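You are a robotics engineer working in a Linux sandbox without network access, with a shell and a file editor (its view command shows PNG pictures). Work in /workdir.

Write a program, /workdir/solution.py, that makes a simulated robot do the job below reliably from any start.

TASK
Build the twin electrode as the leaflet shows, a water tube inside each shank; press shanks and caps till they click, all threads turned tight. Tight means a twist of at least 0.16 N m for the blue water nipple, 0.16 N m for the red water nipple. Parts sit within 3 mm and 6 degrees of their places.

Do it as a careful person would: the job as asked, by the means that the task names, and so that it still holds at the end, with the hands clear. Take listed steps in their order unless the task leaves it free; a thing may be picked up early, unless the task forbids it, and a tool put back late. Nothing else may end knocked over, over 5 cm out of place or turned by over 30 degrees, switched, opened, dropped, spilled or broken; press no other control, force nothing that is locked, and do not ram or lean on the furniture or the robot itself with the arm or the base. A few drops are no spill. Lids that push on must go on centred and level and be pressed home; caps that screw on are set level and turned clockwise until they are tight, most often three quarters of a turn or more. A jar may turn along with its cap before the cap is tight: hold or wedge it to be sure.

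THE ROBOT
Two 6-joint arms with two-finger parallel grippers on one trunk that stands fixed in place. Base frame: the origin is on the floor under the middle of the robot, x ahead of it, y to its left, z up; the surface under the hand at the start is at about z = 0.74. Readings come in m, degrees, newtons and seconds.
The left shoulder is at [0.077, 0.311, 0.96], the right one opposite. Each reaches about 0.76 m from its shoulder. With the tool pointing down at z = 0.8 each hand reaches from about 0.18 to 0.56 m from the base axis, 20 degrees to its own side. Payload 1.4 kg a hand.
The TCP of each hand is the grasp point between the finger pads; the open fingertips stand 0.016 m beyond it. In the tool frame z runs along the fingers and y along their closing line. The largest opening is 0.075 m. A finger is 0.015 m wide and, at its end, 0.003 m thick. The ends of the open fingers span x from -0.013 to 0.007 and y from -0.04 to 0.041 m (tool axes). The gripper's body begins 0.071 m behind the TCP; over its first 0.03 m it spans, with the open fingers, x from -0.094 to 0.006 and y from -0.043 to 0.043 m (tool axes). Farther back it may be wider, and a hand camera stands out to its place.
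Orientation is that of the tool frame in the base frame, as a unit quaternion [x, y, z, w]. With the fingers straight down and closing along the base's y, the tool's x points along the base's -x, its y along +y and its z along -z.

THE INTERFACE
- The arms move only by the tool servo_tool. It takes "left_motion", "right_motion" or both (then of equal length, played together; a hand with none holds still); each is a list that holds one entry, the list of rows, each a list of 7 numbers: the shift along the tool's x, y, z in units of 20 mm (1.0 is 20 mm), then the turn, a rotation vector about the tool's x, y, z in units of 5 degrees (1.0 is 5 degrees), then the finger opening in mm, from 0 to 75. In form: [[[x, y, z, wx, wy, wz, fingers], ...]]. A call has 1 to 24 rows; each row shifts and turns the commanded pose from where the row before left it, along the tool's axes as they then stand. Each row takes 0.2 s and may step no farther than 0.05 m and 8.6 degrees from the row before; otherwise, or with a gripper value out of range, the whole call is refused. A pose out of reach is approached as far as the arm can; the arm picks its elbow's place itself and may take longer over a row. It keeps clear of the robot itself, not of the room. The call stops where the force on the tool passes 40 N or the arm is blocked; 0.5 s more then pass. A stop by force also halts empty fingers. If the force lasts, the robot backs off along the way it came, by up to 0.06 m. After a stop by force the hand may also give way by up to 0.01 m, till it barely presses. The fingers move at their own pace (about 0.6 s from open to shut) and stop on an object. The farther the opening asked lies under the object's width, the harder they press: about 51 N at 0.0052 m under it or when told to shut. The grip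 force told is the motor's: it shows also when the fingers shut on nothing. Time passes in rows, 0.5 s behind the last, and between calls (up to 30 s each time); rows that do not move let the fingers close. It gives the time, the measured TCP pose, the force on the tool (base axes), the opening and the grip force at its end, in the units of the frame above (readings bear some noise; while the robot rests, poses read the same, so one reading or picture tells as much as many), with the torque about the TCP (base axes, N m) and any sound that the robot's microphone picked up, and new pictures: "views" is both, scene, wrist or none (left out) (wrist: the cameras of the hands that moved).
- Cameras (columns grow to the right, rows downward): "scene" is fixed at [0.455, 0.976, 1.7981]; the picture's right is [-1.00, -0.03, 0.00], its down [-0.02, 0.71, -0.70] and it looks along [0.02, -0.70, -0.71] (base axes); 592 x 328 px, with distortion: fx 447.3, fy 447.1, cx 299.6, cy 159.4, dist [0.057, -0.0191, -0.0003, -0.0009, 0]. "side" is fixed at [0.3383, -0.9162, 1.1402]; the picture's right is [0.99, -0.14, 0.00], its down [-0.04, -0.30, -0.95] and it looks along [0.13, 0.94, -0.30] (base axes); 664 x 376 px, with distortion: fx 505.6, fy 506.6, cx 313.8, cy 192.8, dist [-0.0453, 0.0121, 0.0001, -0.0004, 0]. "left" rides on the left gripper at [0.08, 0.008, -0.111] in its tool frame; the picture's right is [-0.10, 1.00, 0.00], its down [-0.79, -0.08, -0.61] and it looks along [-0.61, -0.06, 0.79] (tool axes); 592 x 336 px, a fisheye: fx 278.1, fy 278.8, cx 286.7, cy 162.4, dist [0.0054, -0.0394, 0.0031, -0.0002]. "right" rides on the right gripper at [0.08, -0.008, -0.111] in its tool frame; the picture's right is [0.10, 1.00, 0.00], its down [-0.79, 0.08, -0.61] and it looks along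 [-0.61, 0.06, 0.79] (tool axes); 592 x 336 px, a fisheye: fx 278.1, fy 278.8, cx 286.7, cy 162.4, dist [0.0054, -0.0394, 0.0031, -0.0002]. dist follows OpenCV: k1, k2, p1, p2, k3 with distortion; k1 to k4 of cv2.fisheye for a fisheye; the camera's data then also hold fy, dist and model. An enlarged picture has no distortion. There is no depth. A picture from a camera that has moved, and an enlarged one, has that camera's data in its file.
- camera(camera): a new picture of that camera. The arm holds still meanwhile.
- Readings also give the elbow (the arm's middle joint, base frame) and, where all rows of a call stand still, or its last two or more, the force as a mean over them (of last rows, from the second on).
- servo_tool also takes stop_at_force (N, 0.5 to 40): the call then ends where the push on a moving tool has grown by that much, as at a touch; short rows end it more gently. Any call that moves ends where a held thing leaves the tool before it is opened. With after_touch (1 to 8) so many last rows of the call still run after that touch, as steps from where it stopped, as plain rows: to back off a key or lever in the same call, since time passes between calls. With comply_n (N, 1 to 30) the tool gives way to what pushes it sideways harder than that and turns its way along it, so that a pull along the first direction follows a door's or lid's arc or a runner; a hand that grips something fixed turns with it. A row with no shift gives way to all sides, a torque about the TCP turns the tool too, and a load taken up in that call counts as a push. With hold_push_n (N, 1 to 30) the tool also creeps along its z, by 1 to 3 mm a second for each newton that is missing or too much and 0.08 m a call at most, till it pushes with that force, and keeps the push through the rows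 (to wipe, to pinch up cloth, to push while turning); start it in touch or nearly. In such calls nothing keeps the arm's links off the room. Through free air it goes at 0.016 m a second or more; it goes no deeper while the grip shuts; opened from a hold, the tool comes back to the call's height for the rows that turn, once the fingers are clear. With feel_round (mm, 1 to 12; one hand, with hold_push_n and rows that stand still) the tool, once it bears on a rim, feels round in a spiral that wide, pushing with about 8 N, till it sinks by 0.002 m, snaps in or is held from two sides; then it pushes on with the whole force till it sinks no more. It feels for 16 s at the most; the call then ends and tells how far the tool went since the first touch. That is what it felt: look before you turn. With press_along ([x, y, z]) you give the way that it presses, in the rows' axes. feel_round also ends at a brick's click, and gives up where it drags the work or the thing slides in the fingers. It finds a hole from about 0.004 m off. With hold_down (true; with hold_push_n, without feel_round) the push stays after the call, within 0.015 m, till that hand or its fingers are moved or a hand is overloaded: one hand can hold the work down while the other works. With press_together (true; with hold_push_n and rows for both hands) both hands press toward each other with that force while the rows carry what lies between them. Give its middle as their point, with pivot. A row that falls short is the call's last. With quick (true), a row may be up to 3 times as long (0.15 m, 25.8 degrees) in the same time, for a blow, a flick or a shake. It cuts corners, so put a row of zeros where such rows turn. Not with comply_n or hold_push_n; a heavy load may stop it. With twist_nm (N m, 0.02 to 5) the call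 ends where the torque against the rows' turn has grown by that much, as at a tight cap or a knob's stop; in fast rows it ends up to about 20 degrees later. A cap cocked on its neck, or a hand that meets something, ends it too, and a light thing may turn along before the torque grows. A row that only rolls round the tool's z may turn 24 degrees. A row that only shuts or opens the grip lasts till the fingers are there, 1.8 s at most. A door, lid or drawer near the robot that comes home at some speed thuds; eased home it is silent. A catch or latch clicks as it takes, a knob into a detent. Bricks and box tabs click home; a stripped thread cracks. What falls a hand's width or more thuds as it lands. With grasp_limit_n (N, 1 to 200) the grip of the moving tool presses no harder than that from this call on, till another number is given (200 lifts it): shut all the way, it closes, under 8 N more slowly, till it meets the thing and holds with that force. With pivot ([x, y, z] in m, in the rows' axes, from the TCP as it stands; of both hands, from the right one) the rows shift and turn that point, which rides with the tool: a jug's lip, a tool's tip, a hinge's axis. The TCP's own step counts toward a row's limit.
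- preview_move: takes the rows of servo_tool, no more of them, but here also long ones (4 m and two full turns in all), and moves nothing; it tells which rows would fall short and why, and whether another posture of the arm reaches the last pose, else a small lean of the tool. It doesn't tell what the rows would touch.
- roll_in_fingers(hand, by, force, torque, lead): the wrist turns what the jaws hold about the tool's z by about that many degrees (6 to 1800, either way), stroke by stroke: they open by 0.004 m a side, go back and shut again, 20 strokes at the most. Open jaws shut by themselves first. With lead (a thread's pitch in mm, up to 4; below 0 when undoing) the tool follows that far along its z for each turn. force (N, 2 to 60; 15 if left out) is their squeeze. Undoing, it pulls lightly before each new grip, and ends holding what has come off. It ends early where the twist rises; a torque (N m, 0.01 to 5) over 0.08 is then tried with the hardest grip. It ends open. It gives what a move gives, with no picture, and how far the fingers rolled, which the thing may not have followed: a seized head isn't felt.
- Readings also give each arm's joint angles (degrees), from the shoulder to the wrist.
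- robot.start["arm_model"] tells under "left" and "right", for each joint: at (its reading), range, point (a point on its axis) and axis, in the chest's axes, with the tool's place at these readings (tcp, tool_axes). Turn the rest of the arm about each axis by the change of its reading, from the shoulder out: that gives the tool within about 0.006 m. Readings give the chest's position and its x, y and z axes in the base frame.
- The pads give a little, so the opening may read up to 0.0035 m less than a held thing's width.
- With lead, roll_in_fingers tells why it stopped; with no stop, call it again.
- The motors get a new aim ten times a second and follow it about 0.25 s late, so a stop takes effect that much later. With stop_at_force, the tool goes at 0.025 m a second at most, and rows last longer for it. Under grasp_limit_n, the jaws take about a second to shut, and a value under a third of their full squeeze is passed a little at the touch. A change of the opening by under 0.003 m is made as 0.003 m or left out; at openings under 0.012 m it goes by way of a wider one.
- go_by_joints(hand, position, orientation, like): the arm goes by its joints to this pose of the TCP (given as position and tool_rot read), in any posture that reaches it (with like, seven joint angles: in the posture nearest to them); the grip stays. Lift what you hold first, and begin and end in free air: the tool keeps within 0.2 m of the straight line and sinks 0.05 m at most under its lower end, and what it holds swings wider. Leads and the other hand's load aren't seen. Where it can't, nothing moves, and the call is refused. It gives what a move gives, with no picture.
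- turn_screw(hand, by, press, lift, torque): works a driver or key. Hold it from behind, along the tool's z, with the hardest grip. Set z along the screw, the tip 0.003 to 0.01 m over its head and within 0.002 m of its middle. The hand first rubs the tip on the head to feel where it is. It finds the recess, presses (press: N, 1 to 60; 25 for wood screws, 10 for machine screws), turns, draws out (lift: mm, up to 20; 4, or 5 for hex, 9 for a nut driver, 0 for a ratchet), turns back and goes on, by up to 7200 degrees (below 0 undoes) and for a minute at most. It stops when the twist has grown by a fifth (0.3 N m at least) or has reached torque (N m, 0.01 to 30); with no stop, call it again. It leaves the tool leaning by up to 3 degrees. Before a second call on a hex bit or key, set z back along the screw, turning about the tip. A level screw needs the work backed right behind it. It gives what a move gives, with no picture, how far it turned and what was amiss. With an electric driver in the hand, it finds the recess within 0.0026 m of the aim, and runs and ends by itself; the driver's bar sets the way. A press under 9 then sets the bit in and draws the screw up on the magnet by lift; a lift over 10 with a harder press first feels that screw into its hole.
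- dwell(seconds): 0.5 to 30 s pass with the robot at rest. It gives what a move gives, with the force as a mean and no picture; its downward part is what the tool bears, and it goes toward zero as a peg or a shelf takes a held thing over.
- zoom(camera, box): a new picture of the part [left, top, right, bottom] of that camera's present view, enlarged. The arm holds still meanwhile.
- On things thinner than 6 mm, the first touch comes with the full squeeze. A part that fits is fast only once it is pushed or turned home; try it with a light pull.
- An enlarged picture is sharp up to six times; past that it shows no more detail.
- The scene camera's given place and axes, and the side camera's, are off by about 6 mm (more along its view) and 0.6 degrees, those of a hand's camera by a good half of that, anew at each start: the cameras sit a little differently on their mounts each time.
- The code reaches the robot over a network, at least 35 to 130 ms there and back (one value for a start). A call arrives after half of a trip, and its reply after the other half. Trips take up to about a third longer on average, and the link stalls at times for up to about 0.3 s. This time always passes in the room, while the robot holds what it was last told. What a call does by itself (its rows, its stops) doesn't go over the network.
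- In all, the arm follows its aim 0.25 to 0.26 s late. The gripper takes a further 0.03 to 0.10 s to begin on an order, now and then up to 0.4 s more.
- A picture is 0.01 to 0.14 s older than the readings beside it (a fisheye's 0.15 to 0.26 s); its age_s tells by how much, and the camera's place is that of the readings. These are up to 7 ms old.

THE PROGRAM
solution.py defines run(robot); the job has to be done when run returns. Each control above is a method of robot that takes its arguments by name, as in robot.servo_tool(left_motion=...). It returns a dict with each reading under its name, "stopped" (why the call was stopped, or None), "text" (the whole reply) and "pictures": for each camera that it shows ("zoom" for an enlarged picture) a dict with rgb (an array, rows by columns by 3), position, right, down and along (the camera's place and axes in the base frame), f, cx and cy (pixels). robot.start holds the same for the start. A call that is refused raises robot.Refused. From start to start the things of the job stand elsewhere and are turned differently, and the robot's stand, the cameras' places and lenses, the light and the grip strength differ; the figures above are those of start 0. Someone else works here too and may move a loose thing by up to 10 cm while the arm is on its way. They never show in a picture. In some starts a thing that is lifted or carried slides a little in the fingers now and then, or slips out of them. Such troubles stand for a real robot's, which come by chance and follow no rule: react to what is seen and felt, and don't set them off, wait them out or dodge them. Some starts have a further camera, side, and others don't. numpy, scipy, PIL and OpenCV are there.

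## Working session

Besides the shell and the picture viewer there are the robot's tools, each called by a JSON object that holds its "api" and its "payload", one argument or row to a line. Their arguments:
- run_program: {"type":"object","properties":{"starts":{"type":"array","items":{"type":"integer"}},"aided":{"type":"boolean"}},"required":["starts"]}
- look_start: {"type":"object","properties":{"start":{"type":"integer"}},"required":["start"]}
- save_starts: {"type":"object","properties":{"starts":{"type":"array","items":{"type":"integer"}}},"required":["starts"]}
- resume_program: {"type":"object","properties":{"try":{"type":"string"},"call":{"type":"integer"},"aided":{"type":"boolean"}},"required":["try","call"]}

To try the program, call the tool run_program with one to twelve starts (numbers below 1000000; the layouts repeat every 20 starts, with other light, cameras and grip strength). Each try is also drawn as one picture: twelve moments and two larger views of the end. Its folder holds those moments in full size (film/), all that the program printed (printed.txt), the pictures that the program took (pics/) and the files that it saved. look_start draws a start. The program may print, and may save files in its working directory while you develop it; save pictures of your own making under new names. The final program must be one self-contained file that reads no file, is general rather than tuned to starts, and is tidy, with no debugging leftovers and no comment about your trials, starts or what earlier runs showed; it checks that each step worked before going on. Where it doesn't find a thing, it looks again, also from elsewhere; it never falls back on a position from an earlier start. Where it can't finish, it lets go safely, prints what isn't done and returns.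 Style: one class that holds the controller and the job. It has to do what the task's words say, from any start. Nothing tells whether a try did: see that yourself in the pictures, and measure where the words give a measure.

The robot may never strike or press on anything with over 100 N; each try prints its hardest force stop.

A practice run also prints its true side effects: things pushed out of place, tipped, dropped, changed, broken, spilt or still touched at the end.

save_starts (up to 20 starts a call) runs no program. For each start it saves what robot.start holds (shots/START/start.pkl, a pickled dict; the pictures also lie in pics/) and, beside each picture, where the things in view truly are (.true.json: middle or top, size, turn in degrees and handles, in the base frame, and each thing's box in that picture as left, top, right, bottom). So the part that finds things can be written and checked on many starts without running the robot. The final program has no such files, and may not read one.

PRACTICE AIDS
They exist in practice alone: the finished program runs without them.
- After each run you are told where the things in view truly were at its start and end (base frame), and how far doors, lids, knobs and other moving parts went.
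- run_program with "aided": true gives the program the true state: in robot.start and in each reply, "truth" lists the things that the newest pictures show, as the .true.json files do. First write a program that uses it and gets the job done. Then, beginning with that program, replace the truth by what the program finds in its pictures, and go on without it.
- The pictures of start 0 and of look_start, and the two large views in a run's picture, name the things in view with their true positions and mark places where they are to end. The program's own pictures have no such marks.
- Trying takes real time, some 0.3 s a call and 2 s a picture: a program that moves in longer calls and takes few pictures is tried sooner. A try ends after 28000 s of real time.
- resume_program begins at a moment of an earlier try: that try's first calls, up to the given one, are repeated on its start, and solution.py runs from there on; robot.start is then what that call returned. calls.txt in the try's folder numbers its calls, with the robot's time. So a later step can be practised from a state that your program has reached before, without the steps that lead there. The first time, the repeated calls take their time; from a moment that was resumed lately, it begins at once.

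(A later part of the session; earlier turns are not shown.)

```bash
cd /workdir; cat src/40_plan.py
```

```text
    # ------------------------------------------------------------------ choosing grips

    def upright(self, part, height):
        """A part's pose over its hole, with its lower end at a height."""
        return self.holder.pose @ pose((0, HOLES[part.hole], height))

    @staticmethod
    def hover(part):
        """The height from which a part is lowered into its place."""
        return max(part.gates[0], HOLDER_TOP) + 20

    def strain(self, arm, *tools):
        """A cost that rises as the joints near their ends at any of some poses, or of some arrays of poses."""
        slack = np.min([self.slack(arm, tool) for tool in tools], axis=0)
        return np.where(slack > 2, 20 / (np.abs(slack) + 1), np.inf)

    def crowding(self, room, tool, opening, least=1):
        """A cost that rises as the open hand, coming along its axis to a pose, nears an obstacle."""
        gap = self.clearance(room, tool, opening)
        if gap > least:
            gap = min(gap + 2, *(self.clearance(room, tool @ pose((0, 0, -back)), opening) for back in (18, APPROACH)))
        return 8 / gap if gap > 1 else 16 - 8 * gap if gap > least else math.inf

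    def holds_from(self, arm, part, tools, costs, tilts):
        """The holds within reach among tool poses whose TCP is on a part's axis, drawn back to clear the table."""
        rise = tools[:, 2]
        lowest = rise[:, 3] + 16 * rise[:, 2] - 6 * np.abs(rise[:, 0]) - (part.width / 2 + 5) * np.abs(rise[:, 1])
        depths = np.maximum(part.depth, (1.2 - lowest) / np.maximum(-rise[:, 2], 0.1))
        tools = tools.copy()
        tools[:, :3, 3] -= depths[:, None] * tools[:, :3, 2]
        costs = (costs + 0.3 * (depths - part.depth) + 5 * np.abs(rise[:, 1])
                 + self.strain(arm, tools, tools @ pose((0, 0, -APPROACH)), pose((0, 0, 15)) @ tools))
        usable = (costs < np.inf) & (depths < 15.5) & (rise[:, 2] < -0.5)
        return [Record(arm=arm, tool=tools[k], cost=costs[k], tilt=tilts[k], depth=depths[k])
                for k in np.flatnonzero(usable)]

    def square_holds(self, arm, part, place):
        """The holds that shut squarely on a part at a pose."""
        tilts = np.tile(TILTS, 24)
        tools = place @ pose((0, 0, part.hold)) @ euler('ZY', range(0, 360, 15), 180 - np.array(TILTS))
        tools = tools @ pose((PAD, 0, 0))
        return self.holds_from(arm, part, tools, ((tilts - 18) / 50) ** 2, tilts)

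    def rough_holds(self, arm, part):
        """The holds that are good enough to shift a part; the fingers may turn it as they shut."""
        axis, holds = part.pose[:3, 2], []
        turns = euler('ZYZ', bearing(axis) + np.arange(0, 360, 12), 180 - np.r_[-24, -12, 0, 10, 18:55:3],
                      (0, -15, 15, -30, 30, -45, 45, -65, 65, -90, 90))
        skews = np.arcsin(np.minimum(1, np.abs(turns[:, :3, 1] @ axis))) / RAD
        most = 25 if abs(axis[2]) > 0.9 else 60 if part.length > 60 else 90
        for height in (part.hold, part.length - 16, 10) if part.kind == 'shank' else (part.hold,):
            costs = np.where(skews <= most, np.minimum(skews / 15, 4), np.inf) + 1.5 * (height != part.hold)
            holds += self.holds_from(arm, part, pose(apply(part.pose, (0, 0, height))) @ turns, costs, skews)
        return holds

    def best_hold(self, part, place, holds):
        """The cheapest of some holds once the surroundings are counted in, with the opening that suits them."""
        rooms = {name: self.obstacles(arm, [part]) for name, arm in self.arms.items()}
        best = Record(total=math.inf)
        for hold in sorted(holds, key=lambda hold: hold.cost):
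            if hold.cost + 2.5 > best.total:
                break
            if self.clearance(rooms[hold.arm.name], hold.tool, part.width + 6) < 1:
                continue
            skin = apply(inverse(hold.tool) @ place, part.shape.skin)
            for opening in np.minimum(part.width + np.array([6, 11, 18, 30, 45]), 75):
                play = min(self.distance(self.hand_shape(opening), skin + (0, 0, back)) for back in (0, 10))
                if play > 2:
                    total = hold.cost + 12 / min(play, 9) + self.crowding(rooms[hold.arm.name], hold.tool, opening)
                    if total < best.total:
                        best, hold.total, hold.opening = hold, total, opening
                    if total == math.inf or play > 8:
                        break
        return best

    def watching(self, arm, part, tools):
        """The best tool pose for the other hand's camera while an arm holds a part at some tool poses, with its cost."""
        other, gates = self.other(arm), tools[1:-1]
        balls = [self.arm_balls(arm, self.angles_for(arm, tool)) for tool in tools]
        room, things = self.obstacles(other, [part]), [thing for thing in self.things() if thing is not part]
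        room.balls = np.vstack(balls)
        heights = np.maximum(part.gates, HOLDER_TOP + 5)
        target = self.upright(part, heights.mean() + 8)[:3, 3]
        points = [apply(self.upright(part, height), turned((-4, 14), (4, 14), (12, 14), (22, 14), sides=8))
                  for height in heights]
        first, options = unit(target - self.camera_pose(arm.name, gates[0])[:3, 3]), []
        for turn, dip, distance in itertools.product(range(-105, 106, 15), (48, 61, 74), (220, 270, 330, 400, 480, 570)):
            tool = self.viewpoint(other, target, self.outward(other, target) + turn, dip, distance, 20)
            eye = self.camera_pose(other.name, tool)[:3, 3]
            options.append((self.strain(other, tool) + distance / 150 + 6 * (unit(target - eye) @ first) ** 2, tool, eye))
        best = Record(cost=14.0, tool=None)
        for cost, tool, eye in sorted(options, key=lambda option: option[0]):
            for held, near, rim in zip(gates, balls[1:], points):
                if cost < best.cost:
                    hand = Record(shape=self.hand_shape(part.width), pose=held)
                    cost += 14 / len(gates) * (1 - self.in_sight(eye, rim, [hand], near[:6], things).mean())
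            if cost < best.cost and self.clearance(room, tool, 75, arm=other) > 25:
                best = Record(cost=cost, tool=tool)
        return best

    def setting(self, arm, part, in_hand, watched=False):
        """The best way to set in a part that is held like this: its cost, the part's turn and the watcher's pose."""
        room, turns = self.obstacles(arm, [part]), np.arange(0, 360, 10)
        heights = self.hover(part), *np.add(part.gates, 3), part.seat + 6 * (part.kind == 'nipple')
        tools = np.array([self.upright(part, height) @ euler('ZY', turns, [0]) @ inverse(in_hand) for height in heights])
        costs, best = self.strain(arm, *tools, tools[-1] @ pose((0, 0, -APPROACH))), Record(cost=math.inf)
        for k in np.argsort(costs):
            if costs[k] + 0.5 >= best.cost:
                break
            cost = costs[k] + max(self.crowding(room, tool, part.width + 10, 1 - 4 * watched) for tool in tools[:, k])
            if cost < best.cost:
                watcher = self.watching(arm, part, tools[:, k]) if watched else Record(cost=0.0, tool=None)
                if cost + max(watcher.cost - 2.5, 0) < best.cost:
                    best = Record(cost=cost + max(watcher.cost - 2.5, 0), turn=turns[k], watcher=watcher)
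        return best

    def useful_holds(self, part, place, known):
        """The holds of a part at a pose with which it can also be set in; known keeps the costs of setting in."""
        holds = [hold for arm in self.arms.values() for hold in self.square_holds(arm, part, place)]
        for hold in holds:
            key = hold.arm.name, hold.tilt, round(hold.depth / 2)
            if key not in known:
                known[key] = self.setting(hold.arm, part, inverse(hold.tool) @ place).cost
            hold.cost += known[key]
        return [hold for hold in holds if hold.cost < math.inf]

    def free_spots(self, part):
        """Places before the holder where a part can lie in any direction, each with a cost."""
        room = self.obstacles(self.arms['left'], [part])
        spots = apply(self.holder.pose, list(itertools.product(range(-240, -79, 32), range(-360, 361, 40), [0])))
        gaps = [np.linalg.norm(spot[:2] - room.points[:, :2], axis=1).min() - part.length / 2 for spot in spots]
        return [(spot, 20 / (gap - 15)) for spot, gap in zip(spots, gaps) if gap > 20 and spot[0] > 220]

    @staticmethod
    def squared(tool, part):
        """How a part lies in the hand once the fingers have shut on it at a pose, centred it and turned it square."""
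        held = inverse(tool) @ part.pose
        axis = held[:3, 2]
        point = apply(held, (0, 0, np.clip(-held[:3, 3] @ axis, 0, part.length)))
        if abs(axis[1]) > 0.8 and part.length < 60:
            point, goal = apply(held, part.shape.centre), np.array([0, np.sign(axis[1]), 0])
        else:
            goal = unit(axis * (1, 0, 1))
        return about(point, (0, -point[1], 0), unit(np.cross(axis, goal)) * math.acos(min(axis @ goal, 1)) / RAD) @ held

    def ways_to_lay(self, part, in_hand):
        """Tool poses that bring a held part down over the origin, each with a cost and the tilt that the part takes."""
        tools = [leaning((0, 0, 0), 0, tilt) for tilt in range(-30, 51, 2)]
        for rest in {tilt for tilt in part.tilts + part.fallen if tilt in (0, 90, 93)}:
            options = []
            for tool in tools:
                place = tool @ in_hand
                miss = abs(math.acos(np.clip(place[2, 2], -1, 1)) / RAD - rest)
                lowest = apply(place, part.shape.skin)[:, 2].min()
                drop = max(0, lowest + 1 - apply(tool, self.hand_shape(part.width + 14).skin)[:, 2].min())
                cost = miss / 8 + drop / 2 + (tool[0, 2] - 0.2) ** 2 + 3 * (rest not in part.tilts[:1])
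                if miss < (45 if rest else 15):
                    options.append((cost, pose((*-apply(place, part.shape.centre)[:2], drop - lowest)) @ tool, rest))
            yield from sorted(options, key=lambda option: option[0])[:1]

    def better_place(self, arm, part, in_hand, known):
        """The tool pose at which to lay down a held part so that it can then be taken and set in, or None."""
        options, spots = [], self.free_spots(part)
        for (cost, laid, tilt), (spot, crowded), turn in itertools.product(self.ways_to_lay(part, in_hand), spots,
                                                                           range(-180, 180, 30)):
            tool = pose(spot, (0, 0, turn)) @ laid
            cost += crowded + np.linalg.norm(spot - part.pose[:3, 3]) / 250
            cost += self.strain(arm, tool, tool @ pose((0, 0, -APPROACH)))
            if cost < math.inf:
                place = self.resting_pose(part, spot, bearing((tool @ in_hand)[:3, 2]), tilt)
                onward = min((option.cost for option in self.useful_holds(part, place, known)), default=20)
                options.append((cost + onward, tool, place))
        room, best, found = self.obstacles(arm, [part]), math.inf, None
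        for cost, tool, place in sorted(options, key=lambda option: option[0])[:150]:
            cost += self.crowding(room, tool, part.width + 16) if cost + 3 < best else math.inf
            if cost + 2 < best:
                onward = self.best_hold(part, place, self.useful_holds(part, place, known))
                cost += min(onward.total - onward.cost, 10) if onward.total < math.inf else 10
                best, found = (cost, tool) if cost < best else (best, found)
        return found

    def plan(self, part):
        """How to take a part: a hold, which is direct if the part can go straight in with it."""
        hold = self.best_hold(part, part.pose, self.useful_holds(part, part.pose, {}))
        hold.direct = True
        if hold.total > 14 and (part.tilts or hold.total == math.inf):
            holds = [hold for arm in self.arms.values() for hold in self.rough_holds(arm, part)]
            rough = self.best_hold(part, part.pose, holds)
            if rough.total < hold.total - 4 - 6 * part.moves:
                hold, rough.direct = rough, False
        return hold
```

```bash
cd /workdir; cat src/50_handle.py src/60_job.py src/90_run.py
```

```text
    # ------------------------------------------------------------------ taking and laying down

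    def take(self, part, hold):
        """Grips a part after a last look at it and lifts it clear."""
        arm, before = hold.arm, part.pose
        arm.opening = hold.opening
        self.travel(arm, hold.tool @ pose((0, 0, -APPROACH)))
        self.grip(arm, hold.opening)
        view = self.look(arm.name, apply(part.pose, part.shape.centre), part.shape.radius + 22)
        if self.fit_resting(part, [view], 8)[0] < 0.5:
            raise RuntimeError(f'the {part.name} is not where it was seen')
        grip_point = (0, 0, apply(inverse(before), hold.tool[:3, 3])[2])
        self.close_in(arm, pose(apply(part.pose, grip_point) - apply(before, grip_point)) @ hold.tool)
        self.close_on(arm, part, 30)
        self.forget(part)
        lift = 15 if part.tilts else 26
        part.state, part.tilts, part.fallen = 'held', part.tilts + part.fallen, ()
        self.glide(arm, pose((0, 0, lift)) @ arm.pose, 5)

    def close_in(self, arm, tool):
        """Takes the open fingers the last of the way, along their axis."""
        self.settle(arm, tool @ pose((0, 0, -14)), 1.2, 3)
        self.glide(arm, tool, 4)

    def close_on(self, arm, part, force):
        """Shuts the fingers on a part and reckons how it then lies in the hand."""
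        self.grip(arm, 0, grasp_limit_n=force)
        if not self.gripping(arm, part):
            raise RuntimeError(f'the fingers missed the {part.name}')
        part.in_hand, arm.load = self.squared(arm.pose, part), part

    @staticmethod
    def gripping(arm, part):
        return arm.opening == 0 and arm.width > part.width * 0.45

    def let_go(self, arm, play=10):
        """Opens the fingers a little and draws them back."""
        part, arm.load = arm.load, None
        self.grip(arm, max(arm.width, part.width if part else 0) + play)
        self.glide(arm, arm.pose @ pose((0, 0, -APPROACH)), 8)

    def lay_down(self, arm, part):
        """Puts the held part on the table, at a place from which it can well be taken again."""
        tool = self.better_place(arm, part, part.in_hand, {})
        if tool is None:
            raise RuntimeError(f'there is no place to lay down the {part.name}')
        self.travel(arm, pose((0, 0, 20)) @ tool)
        self.settle(arm, pose((0, 0, 6)) @ tool, 1.5, 2)
        self.glide(arm, pose((0, 0, -2)) @ tool, 2)
        part.state, part.moves = 'loose', part.moves + 1
        self.note_find(part, part.pose, 0.3)
        self.let_go(arm, 14)

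    # ------------------------------------------------------------------ setting in

    def plumb(self, part):
        """A part's pose set upright over its hole, at its present height and turn."""
        return pose(self.upright(part, part.pose[2, 3])[:3, 3], (0, 0, bearing(part.pose[:3, 0])))

    def base_of(self, part):
        """The mounted part that a part goes onto, or None if it goes into the holder."""
        kind = {'dust cap': 'nipple', 'shank': 'tube', 'sleeve': 'shank', 'cap': 'shank'}.get(part.kind)
        return next((other for other in self.parts if other.kind == kind and other.hole == part.hole), None)

    def watch(self, arm, watcher):
        """Posts the other hand where it sees an arm's work. Returns the cameras that are to watch."""
        other, cameras = self.other(arm), [arm.name]
        if watcher.tool is not None:
            other.opening = 75.0
            self.travel(other, watcher.tool)
            self.grip(other, 75)
            cameras.append(other.name)
        return cameras + [name for name in self.cameras if name not in HANDS and watcher.cost > 10]

    def measure(self, part, cameras, reach, play=1.5):
        """Fits a part, what it goes onto and the holder to pictures from several sides. Returns how well it fits.

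        play is how far the part may be to the side of where it is thought to be.
        """
        above = max(0, part.pose[2, 3] - HOLDER_TOP)
        middle = apply(part.pose, (0, 0, part.length / 4)) - (0, 0, 0.3 * above)
        return self.fit_mounted(part, [self.look(name, middle, 62 + 0.25 * above) for name in cameras], reach, play)

    def fit_mounted(self, part, views, reach, play):
        """Learns from the holder in some views where the hands truly are, and then where a part is."""
        base, spot = self.base_of(part), part.pose[:3, 3]
        tubes = [base] if base and base.kind == 'tube' else []
        fixed = [self.holder] + [other for other in self.parts if other.state == 'home' and other.kind != 'tube'
                                 and other is not part]
        for view in views:
            if self.best_fit([self.loosen(view, 2.5, 0.7)], [view], fixed, 7)[0] > 0.5 and view.camera in HANDS:
                shift = apply(view.pose @ inverse(view.guess), spot) - spot
                self.arms[view.camera].bias += shift
                for hand in [each.hands[HANDS.index(view.camera)] for each in views]:
                    hand.pose = pose(shift) @ hand.pose
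        self.read(self.reply)
        loose = [self.loosen(part, (play, play, 2), (2.5 * play, 2.5 * play, part.spin)), *views]
        loose += [self.loosen(tube, 0.5, (1, 1, 0.01)) for tube in tubes]
        return self.best_fit(loose, views, [part, *tubes, *fixed], reach)

    def off_centre(self, part, gate):
        """How far a part's axis misses, at a height, the middle of what it has to pass there."""
        base = self.base_of(part)
        middle = apply(base.pose, (0, 0, base.length)) if gate > HOLDER_TOP else self.upright(part, gate)[:3, 3]
        foot, axis = part.pose[:3, 3], part.pose[:3, 2]
        return (foot + axis * (gate - foot[2]) / axis[2] - middle) * (1, 1, 0)

    def set_in(self, arm, part):
        """Lowers the held part into its place, watched by both hands' cameras. Returns the cameras that watch."""
        setting = self.setting(arm, part, part.in_hand, True)
        if setting.cost == math.inf:
            raise RuntimeError(f'the {part.name} can not be set in as it is held')

        def tool_for(height, gate):
            offset = part.pose[:3, 3] - self.off_centre(part, gate) - part.pose[:3, 2] * (part.pose[2, 3] - gate)
            return pose((*offset[:2], height), turn_of(self.holder.pose) + (0, 0, setting.turn)) @ inverse(part.in_hand)

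        def measure(reach):
            if not self.gripping(arm, part):
                raise RuntimeError(f'the {part.name} slipped out')
            if self.measure(part, cameras, reach).max() < 0.45:
                raise RuntimeError(f'the {part.name} is not made out in the hand')
            part.in_hand = inverse(arm.pose) @ part.pose

        def enters(gate):
            for _ in range(4):
                self.settle(arm, tool_for(gate - 4.5, gate), tries=1, blocked=True)
                if part.pose[2, 3] < gate - 2.2:
                    break
            measure(3)
            return part.pose[2, 3] < gate - 2

        hover = self.upright(part, self.hover(part)) @ pose(turn=(0, 0, setting.turn)) @ inverse(part.in_hand)
        self.travel(arm, hover)
        self.settle(arm, hover, 2, 3)
        cameras = self.watch(arm, setting.watcher)
        measure(8)
        for gate in part.gates:
            for _ in range(5):
                for _ in range(3):
                    self.settle(arm, tool_for(gate + 3.5, gate), 0.7, 4)
                    expected = part.pose[:3, 3]
                    measure(2)
                    if np.linalg.norm(part.pose[:3, 3] - expected) < 0.7:
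                        break
                if enters(gate):
                    break
            else:
                raise RuntimeError(f'the {part.name} does not go in')
        self.settle(arm, tool_for(part.rest - 2, part.gates[-1]), tries=2, blocked=True)
        measure(3)
        return cameras

    def regrip(self, part):
        """Takes a part that stands in its place with the fingers as upright as the reach allows."""
        holds = [hold for arm in self.arms.values() for hold in self.square_holds(arm, part, part.pose)]
        for hold in holds:
            hold.cost += ((hold.tilt - 10) / 12) ** 2
        hold = self.best_hold(part, part.pose, holds)
        hold.arm.opening = hold.opening
        self.travel(hold.arm, hold.tool @ pose((0, 0, -APPROACH)))
        self.close_in(hold.arm, hold.tool)
        self.settle(hold.arm, hold.tool, 1, 2)
        self.close_on(hold.arm, part, 200)
        return hold.arm

    def press(self, arm, part, force):
        """Sets the held part upright, pushes it straight down with a force and eases off. Returns whether it clicked."""
        tool = self.plumb(part) @ inverse(part.in_hand)
        self.settle(arm, tool, 0.8, 2, blocked=True)
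        self.send(arm, [self.aim_for(arm, tool, push) for push in np.linspace(0, force, 16)])
        clicked = any(sound in self.reply['text'] for sound in ('click', 'snap'))
        self.relax(arm)
        return clicked

    def press_home(self, arm, part):
        """Presses the held part, harder each time, till it has clicked and sits on its seat."""
        for force in (15, 21, 28):
            clicked = self.press(arm, part, force)
            if (clicked or force == 28) and self.standing_height(part, arm.name) < 1.2:
                return
        raise RuntimeError(f'the {part.name} does not go home')

    def stroke_for(self, part):
        """The arm and the longest run of tool poses with which a nipple can be turned clockwise."""
        best, headings = Record(merit=0), np.arange(180, -180, -7.5)
        for arm, tilt in itertools.product(self.arms.values(), (10, 18, 26, 34, 42)):
            turns = euler('ZY', headings + self.outward(arm, part.pose[:3, 3]), [180 - tilt])
            tools = pose(self.upright(part, part.seat + part.hold)[:3, 3]) @ turns @ pose((PAD, 0, -part.depth))
            room = self.obstacles(arm, [part])
            free = [slack > 6 and self.clearance(room, pose((0, 0, 4)) @ tool, part.width + 10) > 4
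                    for slack, tool in zip(self.slack(arm, tools), tools)]
            for usable, run in itertools.groupby(range(len(free)), free.__getitem__):
                run = list(run)[:22]
                if usable and len(run) * (70 - tilt) > best.merit:
                    best = Record(merit=len(run) * (70 - tilt), arm=arm, tools=tools[run])
        return best.arm, best.tools

    def standing_height(self, part, camera):
        """How far a part that stands in its place is still above its seat, from one picture."""
        part.pose = self.plumb(part)
        fits = self.measure(part, [camera], 7, 0.3)[0] > 0.4
        return part.pose[2, 3] - part.seat if fits else math.inf

    def stroke(self, arm, part, tools, force):
        """Turns a nipple through some tool poses and comes back open. Returns the twist at the end, in N m."""
        self.settle(arm, tools[0], 1.5, 2)
        self.grip(arm, 0, grasp_limit_n=force)
        if not self.gripping(arm, part):
            raise RuntimeError(f'the fingers missed the {part.name}')
        way = [self.aim_for(arm, tool, 3) for tool in tools]
        back = [self.aim_for(arm, tool) for tool in tools[::-1]]
        self.send(arm, way + back[:1])
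        twist = arm.moment[2]
        self.relax(arm)
        self.grip(arm, part.width + 10)
        reached = np.argmax([np.trace(inverse(aim) @ arm.aim) for aim in back])
        self.move(arm, self.between(arm.aim, back[reached], 10) + back[reached + 1:])
        return twist

    def screw(self, part):
        """Turns a nipple down with a light grip, then on with a hard one until it twice withstands a firm twist."""
        arm, tools = self.stroke_for(part)
        arm.opening = part.width + 10
        self.travel(arm, tools[0] @ pose((0, 0, -APPROACH)))
        self.close_in(arm, tools[0])
        for _ in range(400 // len(tools)):
            twist = self.stroke(arm, part, tools, 20)
            if self.standing_height(part, arm.name) < (1.5 if twist > 0.14 else 0.3):
                break
        else:
            raise RuntimeError(f'the {part.name} does not go down')
        twists = [0]
        while min(twists[-2:]) < 0.27:
            if len(twists) > 15:
                raise RuntimeError(f'the {part.name} does not get tight')
            twists.append(self.stroke(arm, part, tools[:7], 26 + 4 * len(twists)))
        self.let_go(arm)


    # ------------------------------------------------------------------ the job

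    def survey(self):
        """Learns where the arms, the cameras and all things truly are."""
        for arm in self.arms.values():
            self.rest(arm)
        self.find_holder()
        sighted = {name: self.sight_holder(name, 10) for name in self.cameras if name not in HANDS}
        for arm in self.arms.values():
            self.calibrate_arm(arm)
        if not sighted['scene']:
            self.sight_holder('scene', 40)
        self.find_leaflet(self.look('scene', self.holder.pose[:3, 3], 1000))
        if self.leaflet.pose is None:
            self.find_leaflet(self.near_view(apply(self.holder.pose, [(120, 0, 0)]), 260))
        self.mark_unseen()
        for x, y in itertools.product((-160, 110), (-390, -130, 130, 390)):
            self.learn(self.look('scene', apply(self.holder.pose, (x, y, 0)), 150))
        self.seek(self.blocks + self.parts, 12)

    def stands(self, part):
        """Looks whether a part stands in its place. Returns how far it is above its seat, or infinity."""
        part.pose = pose(self.upright(part, np.clip(part.pose[2, 3], part.seat, part.rest))[:3, 3],
                         (0, 0, bearing(part.pose[:3, 0])))
        points = apply(part.pose, ring(part.width / 2 + 5, part.hold, sides=8))
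        arm = self.watch_by_hand(points, 60, hidden=part, dips=(50, 62, 74))
        return self.standing_height(part, arm.name if arm else 'scene')

    def advance(self, part):
        """Takes the next step with a part: loose, held, set, home."""
        arm = next((arm for arm in self.arms.values() if arm.load is part), None)
        if part.state == 'loose':
            self.locate(part)
            hold = self.plan(part)
            if hold.total == math.inf:
                raise RuntimeError(f'the {part.name} can not be gripped where it lies')
            self.take(part, hold)
            if not hold.direct:
                self.lay_down(hold.arm, part)
        elif part.state == 'held':
            cameras = self.set_in(arm, part)
            part.state = 'set'
            if part.kind in ('dust cap', 'cap') and arm.pose[2, 2] < -0.8:
                self.grip(arm, 0, grasp_limit_n=200)
                return
            self.let_go(arm)
            if self.measure(part, cameras, 3).max() < 0.45 or part.pose[2, 3] > part.rest + 3:
                raise RuntimeError(f'the {part.name} does not stand in its place')
        else:
            if part.kind == 'nipple':
                self.screw(part)
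            elif part.rest > part.seat or part.pose[2, 3] > part.seat + 2:
                arm = arm or self.regrip(part)
                self.press_home(arm, part)
                self.let_go(arm)
            part.state, part.pose = 'home', self.plumb(part)

    def recover(self, part, again):
        """Frees the hands after a mishap and finds out what became of a part; again tells that it is not the first."""
        for arm in self.arms.values():
            self.relax(arm)
            if part.state == 'held' and arm.load and self.gripping(arm, part):
                if np.linalg.norm(self.off_centre(part, part.gates[0])) < 15:
                    self.glide(arm, pose((0, 0, max(0, self.hover(part) - part.pose[2, 3]))) @ arm.pose, 5)
                return self.lay_down(arm, part) if again else None
            if arm.opening == 0:
                self.let_go(arm)
        if part.state != 'loose':
            lost_at, part.state = part.pose[:3, 3], 'set'
            if self.stands(part) > part.rest - part.seat + 3:
                part.state, part.pose = 'loose', None
                self.mark_unseen(lost_at * (1, 1, 0))
                self.seek([part], 20)

    def mount(self, part):
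        """Brings a part home, and starts over from where things stand if something goes wrong."""
        mishaps, clear = [], True
        for _ in range(24):
            try:
                if not clear:
                    self.recover(part, mishaps[-2:] == ['held', 'held'])
                clear = True
                self.advance(part)
            except (RuntimeError, self.robot.Refused) as mishap:
                print(f'Trying again: {mishap}')
                mishaps.append(part.state)
                clear = False
            if part.state == 'home':
                return
            if len(mishaps) > 7:
                break
        raise RuntimeError(f'the {part.name} could not be mounted')

    def withdraw(self):
        """Lays down what a hand still holds and takes both hands clear."""
        for arm in self.arms.values():
            for step in ('lay down', 'open', 'rest'):
                try:
                    if step == 'lay down' and arm.load and arm.load.state == 'held' and self.gripping(arm, arm.load):
                        self.recover(arm.load, True)
                    elif step == 'open' and arm.opening == 0:
                        self.let_go(arm)
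                    elif step == 'rest':
                        self.rest(arm)
                except (RuntimeError, self.robot.Refused) as mishap:
                    print(f'While withdrawing: {mishap}')

    def build(self):
        try:
            self.survey()
            for part in self.parts:
                self.mount(part)
        except (RuntimeError, self.robot.Refused) as mishap:
            print(f'Stopped: {mishap}')
        self.withdraw()
        missing = [part.name for part in self.parts if part.state != 'home']
        print('Not done: ' + ', '.join(missing) if missing else 'The twin electrode is built.')

def run(robot):
    TwinElectrode(robot).build()
```

```bash
cd /workdir; cat dev/debug.py dev/tail_run.py dev/build.py dev/n.sh dev/ed.py dev/pv.py
```

```text
import pickle, time, traceback, os
np.set_printoptions(precision=1, suppress=True, linewidth=200)
def r1(x,n=1): return np.round(np.asarray(x,float),n).tolist()
def extra(rep): return [l for l in rep['text'].split('\n') if not l.startswith(('left_','right_','chest','time','left joints','right joints'))]
class Spy:
    def __init__(s,robot,dbg): s._r=robot; s._d=dbg; s.start=robot.start; s.Refused=robot.Refused; s.n=0
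    def __getattr__(s,name):
        f=getattr(s._r,name)
        def call(**k):
            r=f(**k); s.n+=1; d=s._d
            if r.get('truth'): d.take_truth(r['truth'])
            d.calls.append((s.n,name,k,{a:b for a,b in r.items() if a not in('pictures','truth')}))
            if name!='zoom' and extra(r): d.note('  <',' | '.join(extra(r))[:200])
            return r
        return call
class Debug(TwinElectrode):
    def __init__(s,robot,saved=None):
        s.calls=[]; s.metas=[]; s.true={}; s.notes=[]; s.t0=time.time(); s.c0=time.process_time(); s.marks={}
        if saved:
            s.robot=Spy(robot,s); z=pickle.load(open(f'/workdir/runs/{saved[0]}/mark_{saved[1]}.pkl','rb')); s.robot.n=z.pop('n'); s.__dict__.update(z); s.hand_shapes={}
            s.holder.shape=s.holder_shape(); return
        super().__init__(Spy(robot,s))
        s.take_truth(robot.start.get('truth',[]))
    def mark(s,label):
        for c in s.cameras.values(): c.lens={**c.lens,'rgb':np.zeros((*c.lens['rgb'].shape[:2],0))}
        z={k:v for k,v in s.__dict__.items() if k not in('robot','calls','metas','notes','t0','c0','marks','hand_shapes','survey')}; z['n']=s.robot.n
        s.reply={k:v for k,v in s.reply.items() if k!='pictures'}; z['reply']=s.reply
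        pickle.dump(z,open(f'mark_{s.robot.n}.pkl','wb'))
    def take_truth(s,things):
        if isinstance(things,dict): things=things.get('things',[])
        for t in things:
            c=np.array(t['centre'])*1000-TABLE; L=t['size'][2]*1000
            T=pose(c,(0,0,t['yaw']))@pose(turn=(0,t.get('tilt',0),0))@pose((0,0,-L/2)); name=t['name']
            if name in('spatter sleeve','welding cap'):
                name="shank's "+name.replace('spatter ',''); ks=[k for k in s.true if k.endswith(name)]; d=[np.linalg.norm(s.true[k].c-c) for k in ks]
                if len(ks)<2 and (not ks or d[0]>20): name=('long ','short ')[len(ks)]+name
                else:
                    held=[a.load.name for a in s.arms.values() if a.load and a.load.name in ks] if hasattr(s,'arms') else []
                    name=ks[int(np.argmin(d))] if min(d)<20 or not held else held[0]
            s.true[name]=Record(pose=T,c=c,raw=t,n=s.robot.n if hasattr(s,'robot') else 0)
    def say(s,*a): print('[%d t%.0f]'%(s.robot.n,s.reply['time']),*a,flush=True); s.note(*a)
    def note(s,*a): s.notes.append('[%d t%.0f] '%(s.robot.n,s.reply['time'])+' '.join(str(x) for x in a))
    def view_of(s,name,picture):
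        v=super().view_of(name,picture); v.n=s.robot.n
        v.meta=dict(n=v.n,camera=name,f=v.f,centre=v.centre,pose=v.pose,angles=v.angles,given=s.given_pose(picture),tag=getattr(s,'tag',''),
            hands=[(s.arms[h].width,k.pose) for h,k in zip(HANDS,v.hands)],balls=v.balls,holder=s.holder.pose,
            parts={p.name:(p.state,p.pose) for p in s.parts},blocks=[b.pose for b in s.blocks],leaflet=s.leaflet.pose,true={k:(t.pose,t.n) for k,t in s.true.items()})
        s.metas.append(v.meta); return v
    def refine(s,loose,views,things,*a,**k):
        r=super().refine(loose,views,things,*a,**k)
        for v in views:
            if hasattr(v,'meta') and things[0].pose is not None: v.meta['fit']=(v.pose,{t.name:t.pose for t in things if hasattr(t,'name')})
        return r
    def frame(s):
        """truth -> robot frame, from the holder"""
        return getattr(s,'truth_frame',np.eye(4))
    def use_truth(s):
        ks=[k for k in s.true if k.endswith('block')]
        for b,k in zip(s.blocks,ks): b.pose=s.frame()@pose(s.true[k].c*(1,1,0),(0,0,s.true[k].raw['yaw']))
        for p in s.parts:
            if p.name in s.true and p.state=='loose': p.pose=s.frame()@s.true[p.name].pose
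    def where(s,p,T=None):
        """a part's place over its hole"""
        T=inverse(s.upright(p,0))@(p.pose if T is None else T); return '%s lean %s'%(r1(T[:3,3]),r1(T[:2,2]/RAD))
    def truly(s,p):
        t=s.true[p.name]; c=apply(inverse(s.upright(p,0))@s.frame(),t.c)-(0,0,p.length/2); return 'true %s tilt %s'%(r1(c,0),t.raw.get('tilt',0))
    def state(s):
        return dict(holder=s.holder.pose,offsets={h:a.offsets for h,a in s.arms.items()},errors={n:c.error for n,c in s.cameras.items()},mounts={n:c.mount for n,c in s.cameras.items()},
                    sightings=s.sightings,parts={p.name:(p.state,p.pose) for p in s.parts},blocks=[b.pose for b in s.blocks])
    def dump(s):
        pickle.dump(dict(calls=s.calls,metas=s.metas,state=s.state(),true={k:t.pose for k,t in s.true.items()}),open('log.pkl','wb')); open('notes.txt','w').write('\n'.join(s.notes)+'\n')
        print('real %.0f s, cpu %.0f s, sim %.0f s, calls %d, pics %d'%(time.time()-s.t0,time.process_time()-s.c0,s.reply['time'],s.robot.n,len(s.metas)))
SAVED=None
def run(robot):
    d=Test(robot,SAVED)
    try: d.main()
    except Exception: print(traceback.format_exc()[-700:]); d.note(traceback.format_exc())
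    d.dump()
_print=print
class Verbose(Debug):
    def measure(s,p,cams,*k):
        w=s.where(p); sh=super().measure(p,cams,*k); b=s.base_of(p); a=s.arms.get(cams[0])
        s.note('  m',w[:w.index('lean')],'->',s.where(p),'base '+s.where(b) if b and b.kind=='tube' else '',r1(sh*100,0),s.truly(p) if p.name in s.true and s.true[p.name].n>=s.robot.n-1 else '','F',r1(a.force,0) if a else ''); return sh
    def travel(s,a,T):
        super().travel(a,T); e=inverse(a.aim)@a.reading
        if np.linalg.norm(e[:3,3])>12 or np.linalg.norm(turn_of(e))>2.5: s.note('  AIM OFF',a.name,r1(e[:3,3]),r1(turn_of(e)))
    def refresh(s):
        for p,q in zip(s.parts,s.part_list()):
            for k,v in q.__dict__.items():
                if k not in ('pose','state','support','name','hole','tilts','fallen','moves') or not hasattr(p,k): setattr(p,k,v)
    def close_on(s,a,p,f):
        super().close_on(a,p,f); s.note('  closed',a.name,'width',r1(a.width),'in hand',r1(p.in_hand[:3,3]),r1(p.in_hand[:3,2],2))
    def take(s,p,h):
        s.taking=True
        try: super().take(p,h)
        finally: s.taking=False
    def fit_resting(s,p,v,r):
        sh=super().fit_resting(p,v,r)
        if getattr(s,'taking',0): s.note('  last look',r1(sh,2),r1(p.moved))
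        return sh
    def identify(s,p,v):
        r=super().identify(p,v); s.note('  identify',v[0].camera,r1(r,2),r1(apply(p.pose,p.shape.centre),0),r1(p.pose[:3,2],2)); return r
    def plan(s,p):
        h=super().plan(p); s.note('  plan',*((h.arm.name,'tilt',r1(h.tilt,0),'open',h.opening,'total',r1(h.total),'direct' if h.direct else 'ROUGH') if h.total<math.inf else ('NONE',))); return h
    def setting(s,a,p,ih,watched=False):
        r=super().setting(a,p,ih,watched)
        if watched and r.cost<math.inf: s.note('  setting',r1(r.cost),'watcher',r1(r.watcher.cost))
        return r
    def press(s,a,p,f):
        r=super().press(a,p,f); s.note('  press',f,r,'tilt',r1(math.acos(-a.pose[2,2])/RAD,0)); return r
    def stroke(s,a,p,t,f):
        r=super().stroke(a,p,t,f); s.note('  stroke',len(t),f,r1(r,2)); return r
    def survey(s):
        super().survey(); s.note('SURVEY',len(s.sightings),[len(s.cameras[h].tcps) for h in HANDS],'leaflet',s.leaflet.pose is not None,r1([t.support for t in s.blocks+s.parts]))
        G=[(s.true[p.name].c,apply(p.pose,p.shape.centre)) for p in s.parts if p.name in s.true and p.pose is not None and p.kind not in('sleeve','cap')]
        if len(G)>2:
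            G=np.array(G); x=least_squares(lambda x:(apply(pose((x[0],x[1],0),(0,0,x[2])),G[:,0])-G[:,1])[:,:2].ravel(),np.zeros(3),loss='cauchy').x; s.truth_frame=pose((x[0],x[1],0),(0,0,x[2]))
    def advance(s,p):
        s.note('STEP',p.name,p.state); s.mark(p.name+' '+p.state); super().advance(p)
    def recover(s,p,again):
        s.note('RECOVER',p.name,p.state,again); super().recover(p,again); s.note('  recovered',p.state)
    def mount(s,p):
        if p.state!='home': super().mount(p)
    def build(s):
        global print
        print=lambda *a,**k:(_print('[%d]'%s.robot.n,*a,**k),s.note('PRINT',*a))
        try: super().build()
        finally: print=_print
class Test(Verbose):
    def main(s):
        if SAVED: s.resume()
        else: s.build()
    def resume(s):
        s.refresh(); s.survey=lambda:None; s.build()
"""python3 dev/build.py [tail]  -> solution.py (with a dev tail) or the final text"""
import sys,glob
def text(tail=None):
    s=''.join(open(f).read() for f in sorted(glob.glob('/workdir/src/*.py')))
    if tail: s+='\n\n'+open('/workdir/dev/debug.py').read()+'\n\n'+open(f'/workdir/dev/tail_{tail}.py').read()
    return s
if __name__=='__main__':
    s=text(sys.argv[1] if len(sys.argv)>1 else None); compile(s,'solution.py','exec'); open('/workdir/solution.py','w').write(s); print(len(s.splitlines()),'lines')
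#!/bin/bash
# n.sh RUN [from] [to] : notes, without the screwing's measurements
awk -v a=${2:-0} -v b=${3:-99999} '{n=substr($1,2)+0; if(n>=a&&n<=b) print}' /workdir/runs/$1/notes.txt | sed -E 's/\.0([],])/\1/g; s/, /,/g; s/ +/ /g; s/ base \[[^]]*\] lean \[[^]]*\]//' | cut -c1-${W:-150}
import re
def sub(f,a,b):
    f='/workdir/'+f; s=open(f).read(); assert s.count(a)==1,(f,a[:60],s.count(a)); open(f,'w').write(s.replace(a,b))
def method(f,name,new):
    """replace a whole method (with its decorator)"""
    f='/workdir/'+f; s=open(f).read(); m=re.search(r'(    @staticmethod\n)?    def %s\(.*?(?=\n    (def |@|# ---)|\Z)'%name,s,re.S); assert m,name
    open(f,'w').write(s[:m.start()]+(new.strip('\n')+'\n' if new.strip() else '')+s[m.end()+(0 if new.strip() else 1):]+('\n' if m.end()==len(s) else ''))
"""python3 dev/pv.py RUN calls... : pictures with the fitted outlines (cyan: guess, magenta: fit)"""
from off import *
def pic(r,i,size=None):
    d=r.d; v=r.view(i); m=v.meta; im=v.rgb[:,:,::-1].copy(); d.holder.pose=m['holder']
    for p in d.parts: p.state,p.pose=m['parts'][p.name]
    for b,T in zip(d.blocks,m['blocks']): b.pose=T
    if 'fit' in m:
        by={t.name:t for t in [d.holder]+d.parts}; ts=[by[k] for k in m['fit'][1] if k in by]
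        for t in ts[-2:]:
            if t.pose is not None and t is not d.holder and not os.environ.get('NOGUESS'): dots(im,d.edges(v,t)[1],(255,255,0),.6)
        v.pose=m['fit'][0]
        for t in ts: t.pose=m['fit'][1][t.name]
        for t in ts: dots(im,d.edges(v,t)[1],(255,0,255),1.1)
    return cv2.resize(im,None,fx=size/im.shape[1],fy=size/im.shape[1],interpolation=cv2.INTER_AREA) if size else im
if __name__=='__main__':
    r=Run(sys.argv[1]); ns=[m['n'] for m in r.metas]; I=[]
    for a in sys.argv[2:]:
        if a.startswith('-'): I+=range(len(ns)+int(a),len(ns))
        elif ':' in a: lo,hi=map(int,a.split(':')); I+=[i for i,n in enumerate(ns) if lo<=n<=hi]
        else: I.append(ns.index(int(a)))
    cols=min(len(I),4 if len(I)!=6 else 3) if len(I)<13 else 6; size=int(os.environ.get('SIZE',min(500,1440//cols)))
    sheet([pic(r,i,size) for i in I],cols,labels=['%d %s'%(ns[i],r.metas[i]['camera']) for i in I])
```

View /workdir/start0/pics/000_scene.png

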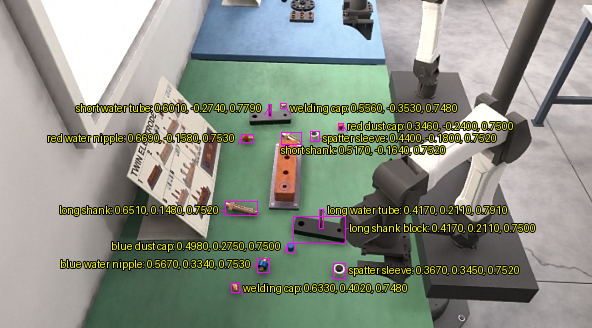

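```bash
cd /workdir; ls runs | tail -12; ls runs/023* | head -40; cat dev/off.py dev/lay.py; cat dev/epi2.py
```

```text
015_start0
016_start0
017_start0
018_start0
019_start0
020_start0
021_start0
022_start34
023_start0
023_start3
023_start4
023_start5
runs/023_start0:
calls.txt
film
film.png
log.pkl
mark_103.pkl
mark_128.pkl
mark_218.pkl
mark_228.pkl
mark_260.pkl
mark_356.pkl
mark_364.pkl
mark_379.pkl
mark_397.pkl
mark_403.pkl
mark_414.pkl
mark_432.pkl
mark_441.pkl
mark_452.pkl
mark_477.pkl
mark_487.pkl
mark_520.pkl
mark_531.pkl
mark_569.pkl
mark_583.pkl
mark_594.pkl
mark_635.pkl
mark_650.pkl
mark_660.pkl
mark_683.pkl
mark_693.pkl
mark_716.pkl
mark_728.pkl
mark_802.pkl
mark_820.pkl
mark_831.pkl
mark_886.pkl
mark_93.pkl
notes.txt
pics
"""offline access to a run: rebuilds the controller and its views"""
import sys,pickle,glob,types,time,numpy as np,cv2,os
sys.path.insert(0,'/workdir/dev'); import build
S=types.ModuleType('S'); exec(compile(build.text()+'\n'+open('/workdir/dev/debug.py').read(),'S','exec'),S.__dict__)
globals().update({k:v for k,v in S.__dict__.items() if not k.startswith('__')})
def fake(st):
    r=types.SimpleNamespace(start=pickle.load(open(f'/workdir/shots/{st%20}/start.pkl','rb')),Refused=Exception); return S.Debug(r)
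class Run:
    def __init__(s,name):
        s.dir=f'/workdir/runs/{name}/'; s.log=pickle.load(open(s.dir+'log.pkl','rb')); s.metas=s.log['metas']; s.st=int(name.split('start')[1]); s.d=fake(s.st); s.restore(s.log['state'])
        s.files=sorted(glob.glob(s.dir+'pics/*_zoom.png'),key=lambda f:int(os.path.basename(f).split('_')[0]))[-len(s.metas):]
    def restore(s,z):
        d=s.d; d.holder.pose=z['holder']
        for h,a in d.arms.items(): a.offsets=z['offsets'][h]
        for n,c in d.cameras.items():
            if n in z['errors']: c.error=z['errors'][n]; c.mount=z['mounts'][n]
    def view(s,i,recal=False):
        m=s.metas[i]; d=s.d; rgb=cv2.imread(s.files[i])[:,:,::-1].copy()
        lab=cv2.cvtColor(rgb.astype(np.float32)/255,cv2.COLOR_RGB2Lab)*np.float32([.8,1,1])
        v=Record(camera=m['camera'],rgb=rgb,lab=cv2.GaussianBlur(lab,(0,0),.8),f=m['f'],centre=m['centre'],angles=m['angles'],pose=m['pose'],balls=m['balls'],hands=[Record(shape=d.hand_shape(w),pose=p) for w,p in m['hands']],n=m['n'],meta=m)
        if recal:
            a=d.arms.get(v.camera); tool=d.tool_at(a,v.angles+a.offsets) if a else None; v.pose=d.camera_pose(v.camera,tool)
            if a: v.hands[HANDS.index(v.camera)].pose=tool
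        return v
def dots(im,px,col,r=.8):
    for u in px:
        if np.abs(u).max()<1e4: cv2.circle(im,(int(u[0]*16),int(u[1]*16)),int(r*16),col,-1,cv2.LINE_AA,4)
def overlay(d,v,things,cols=((0,255,255),(255,0,255),(255,255,0)),im=None):
    im=v.rgb[:,:,::-1].copy() if im is None else im
    for k,t in enumerate(things): dots(im,d.edges(v,t)[1],cols[min(k,len(cols)-1)])
    return im
def sheet(ims,cols,out='/workdir/dev/t.png',sc=1,labels=None):
    ims=[cv2.resize(i,None,fx=sc,fy=sc,interpolation=cv2.INTER_AREA) if sc!=1 else i for i in ims]
    H=max(i.shape[0] for i in ims); W=max(i.shape[1] for i in ims); o=np.zeros((H*((len(ims)+cols-1)//cols),W*cols,3),np.uint8)
    for k,i in enumerate(ims):
        i=np.ascontiguousarray(i)
        if labels: cv2.putText(i,str(labels[k]),(3,14),0,.45,(0,255,255),1)
        o[k//cols*H:k//cols*H+i.shape[0],k%cols*W:k%cols*W+i.shape[1]]=i
    cv2.imwrite(out,o)
from off import *
import json
HP=pickle.load(open('/workdir/dev/holders.pkl','rb'))
def layout(st):
    d=fake(st)
    for f in glob.glob(f'/workdir/shots/{st}/pics/*.true.json'):
        j=json.load(open(f)); d.take_truth(j if isinstance(j,list) else j.get('things'))
    d.use_truth(); c=HP[st][0]*1000
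    d.holder.pose=pose((373,442,0),(0,0,45)) if st==2 else pose((530,round(c[1]/50)*50,0))
    return d
def show(d,p,h):
    if h.total>99: return 'NONE(r%.0f)'%min(np.linalg.norm((apply(p.pose,p.shape.centre)-s)[:2]) for s in SHOULDERS.values())
    if h.stage is None: return '%s%d:%.0f'%(h.arm.name[0],h.tilt,h.total)
    return 'S%s%.0f:%.0f'%(h.arm.name[0],np.degrees(np.arcsin(min(1,abs(h.tool[:3,1]@p.pose[:3,2])))),h.total)
def plan(st):
    d=layout(st); out=[]; t0=time.time()
    for p in d.parts:
        h=d.plan(p); txt=show(d,p,h)
        if h.total>99:
            e=layout(st); q=[x for x in e.parts if x.name==p.name][0]; txt+='<'+show(e,q,e.plan(q))+'>'
        out.append(txt); p.pose=d.upright(p,p.seat); p.state='home'
    return '%2d %s  %.0fs'%(st,' '.join(out),time.time()-t0)
if __name__=='__main__':
    import multiprocessing as mp
    for l in mp.Pool(2).imap(plan,[int(a) for a in sys.argv[1:]] or range(20)): print(l,flush=True)
from epi import *
only=os.environ.get('ONLY','')
for run in sys.argv[1:]:
    r=Run(run); d=r.d; E=[]
    for name,ms in episodes(r):
        if only not in name: continue
        p=next(q for q in d.parts if q.name==name); in_hand=None; line=[]; t0=time.time()
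        for a in d.arms.values(): a.bias=np.zeros(3)
        for idx in ms[:int(os.environ.get('N',3))]:
            m=r.metas[idx[0]]; setup(r,m); arm=d.arms[m['camera']]; k=HANDS.index(arm.name); views=[r.view(i) for i in idx]
            raw=views[0].hands[k].pose
            if in_hand is None: in_hand=inverse(raw)@p.pose
            for v in views:
                for h,hand in zip(HANDS,v.hands): hand.pose=pose(d.arms[h].bias)@hand.pose
                if v.camera in HANDS: v.pose=pose(d.arms[v.camera].bias)@v.pose
            def read(rep): p.pose=pose(arm.bias)@raw@in_hand
            d.read=read; read(0)
            sh=d.fit_mounted(p,views,8 if idx is ms[0] else 3,1.5); in_hand=inverse(pose(arm.bias)@raw)@p.pose
            t,tl=true_off(r,p,r.metas[idx[-1]]); c=apply(inverse(d.upright(p,0)),apply(p.pose,(0,0,p.length/2))); old=apply(inverse(d.upright(p,0)),apply(m['fit'][1][p.name],(0,0,p.length/2)))
            line.append('%s(%s) %s mv%.1f'%(r1(c-t),r1(np.linalg.norm((old-t)[:2])),r1(sh*100,0),np.linalg.norm(p.moved[:3]))); E.append(c-t)
        print(run[-6:],r.metas[ms[0][0]]['n'],name[:18].ljust(18),' | '.join(line).replace('.0,',',').replace('.0]',']').replace(', ',','),'%.1fs'%(time.time()-t0),flush=True)
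```

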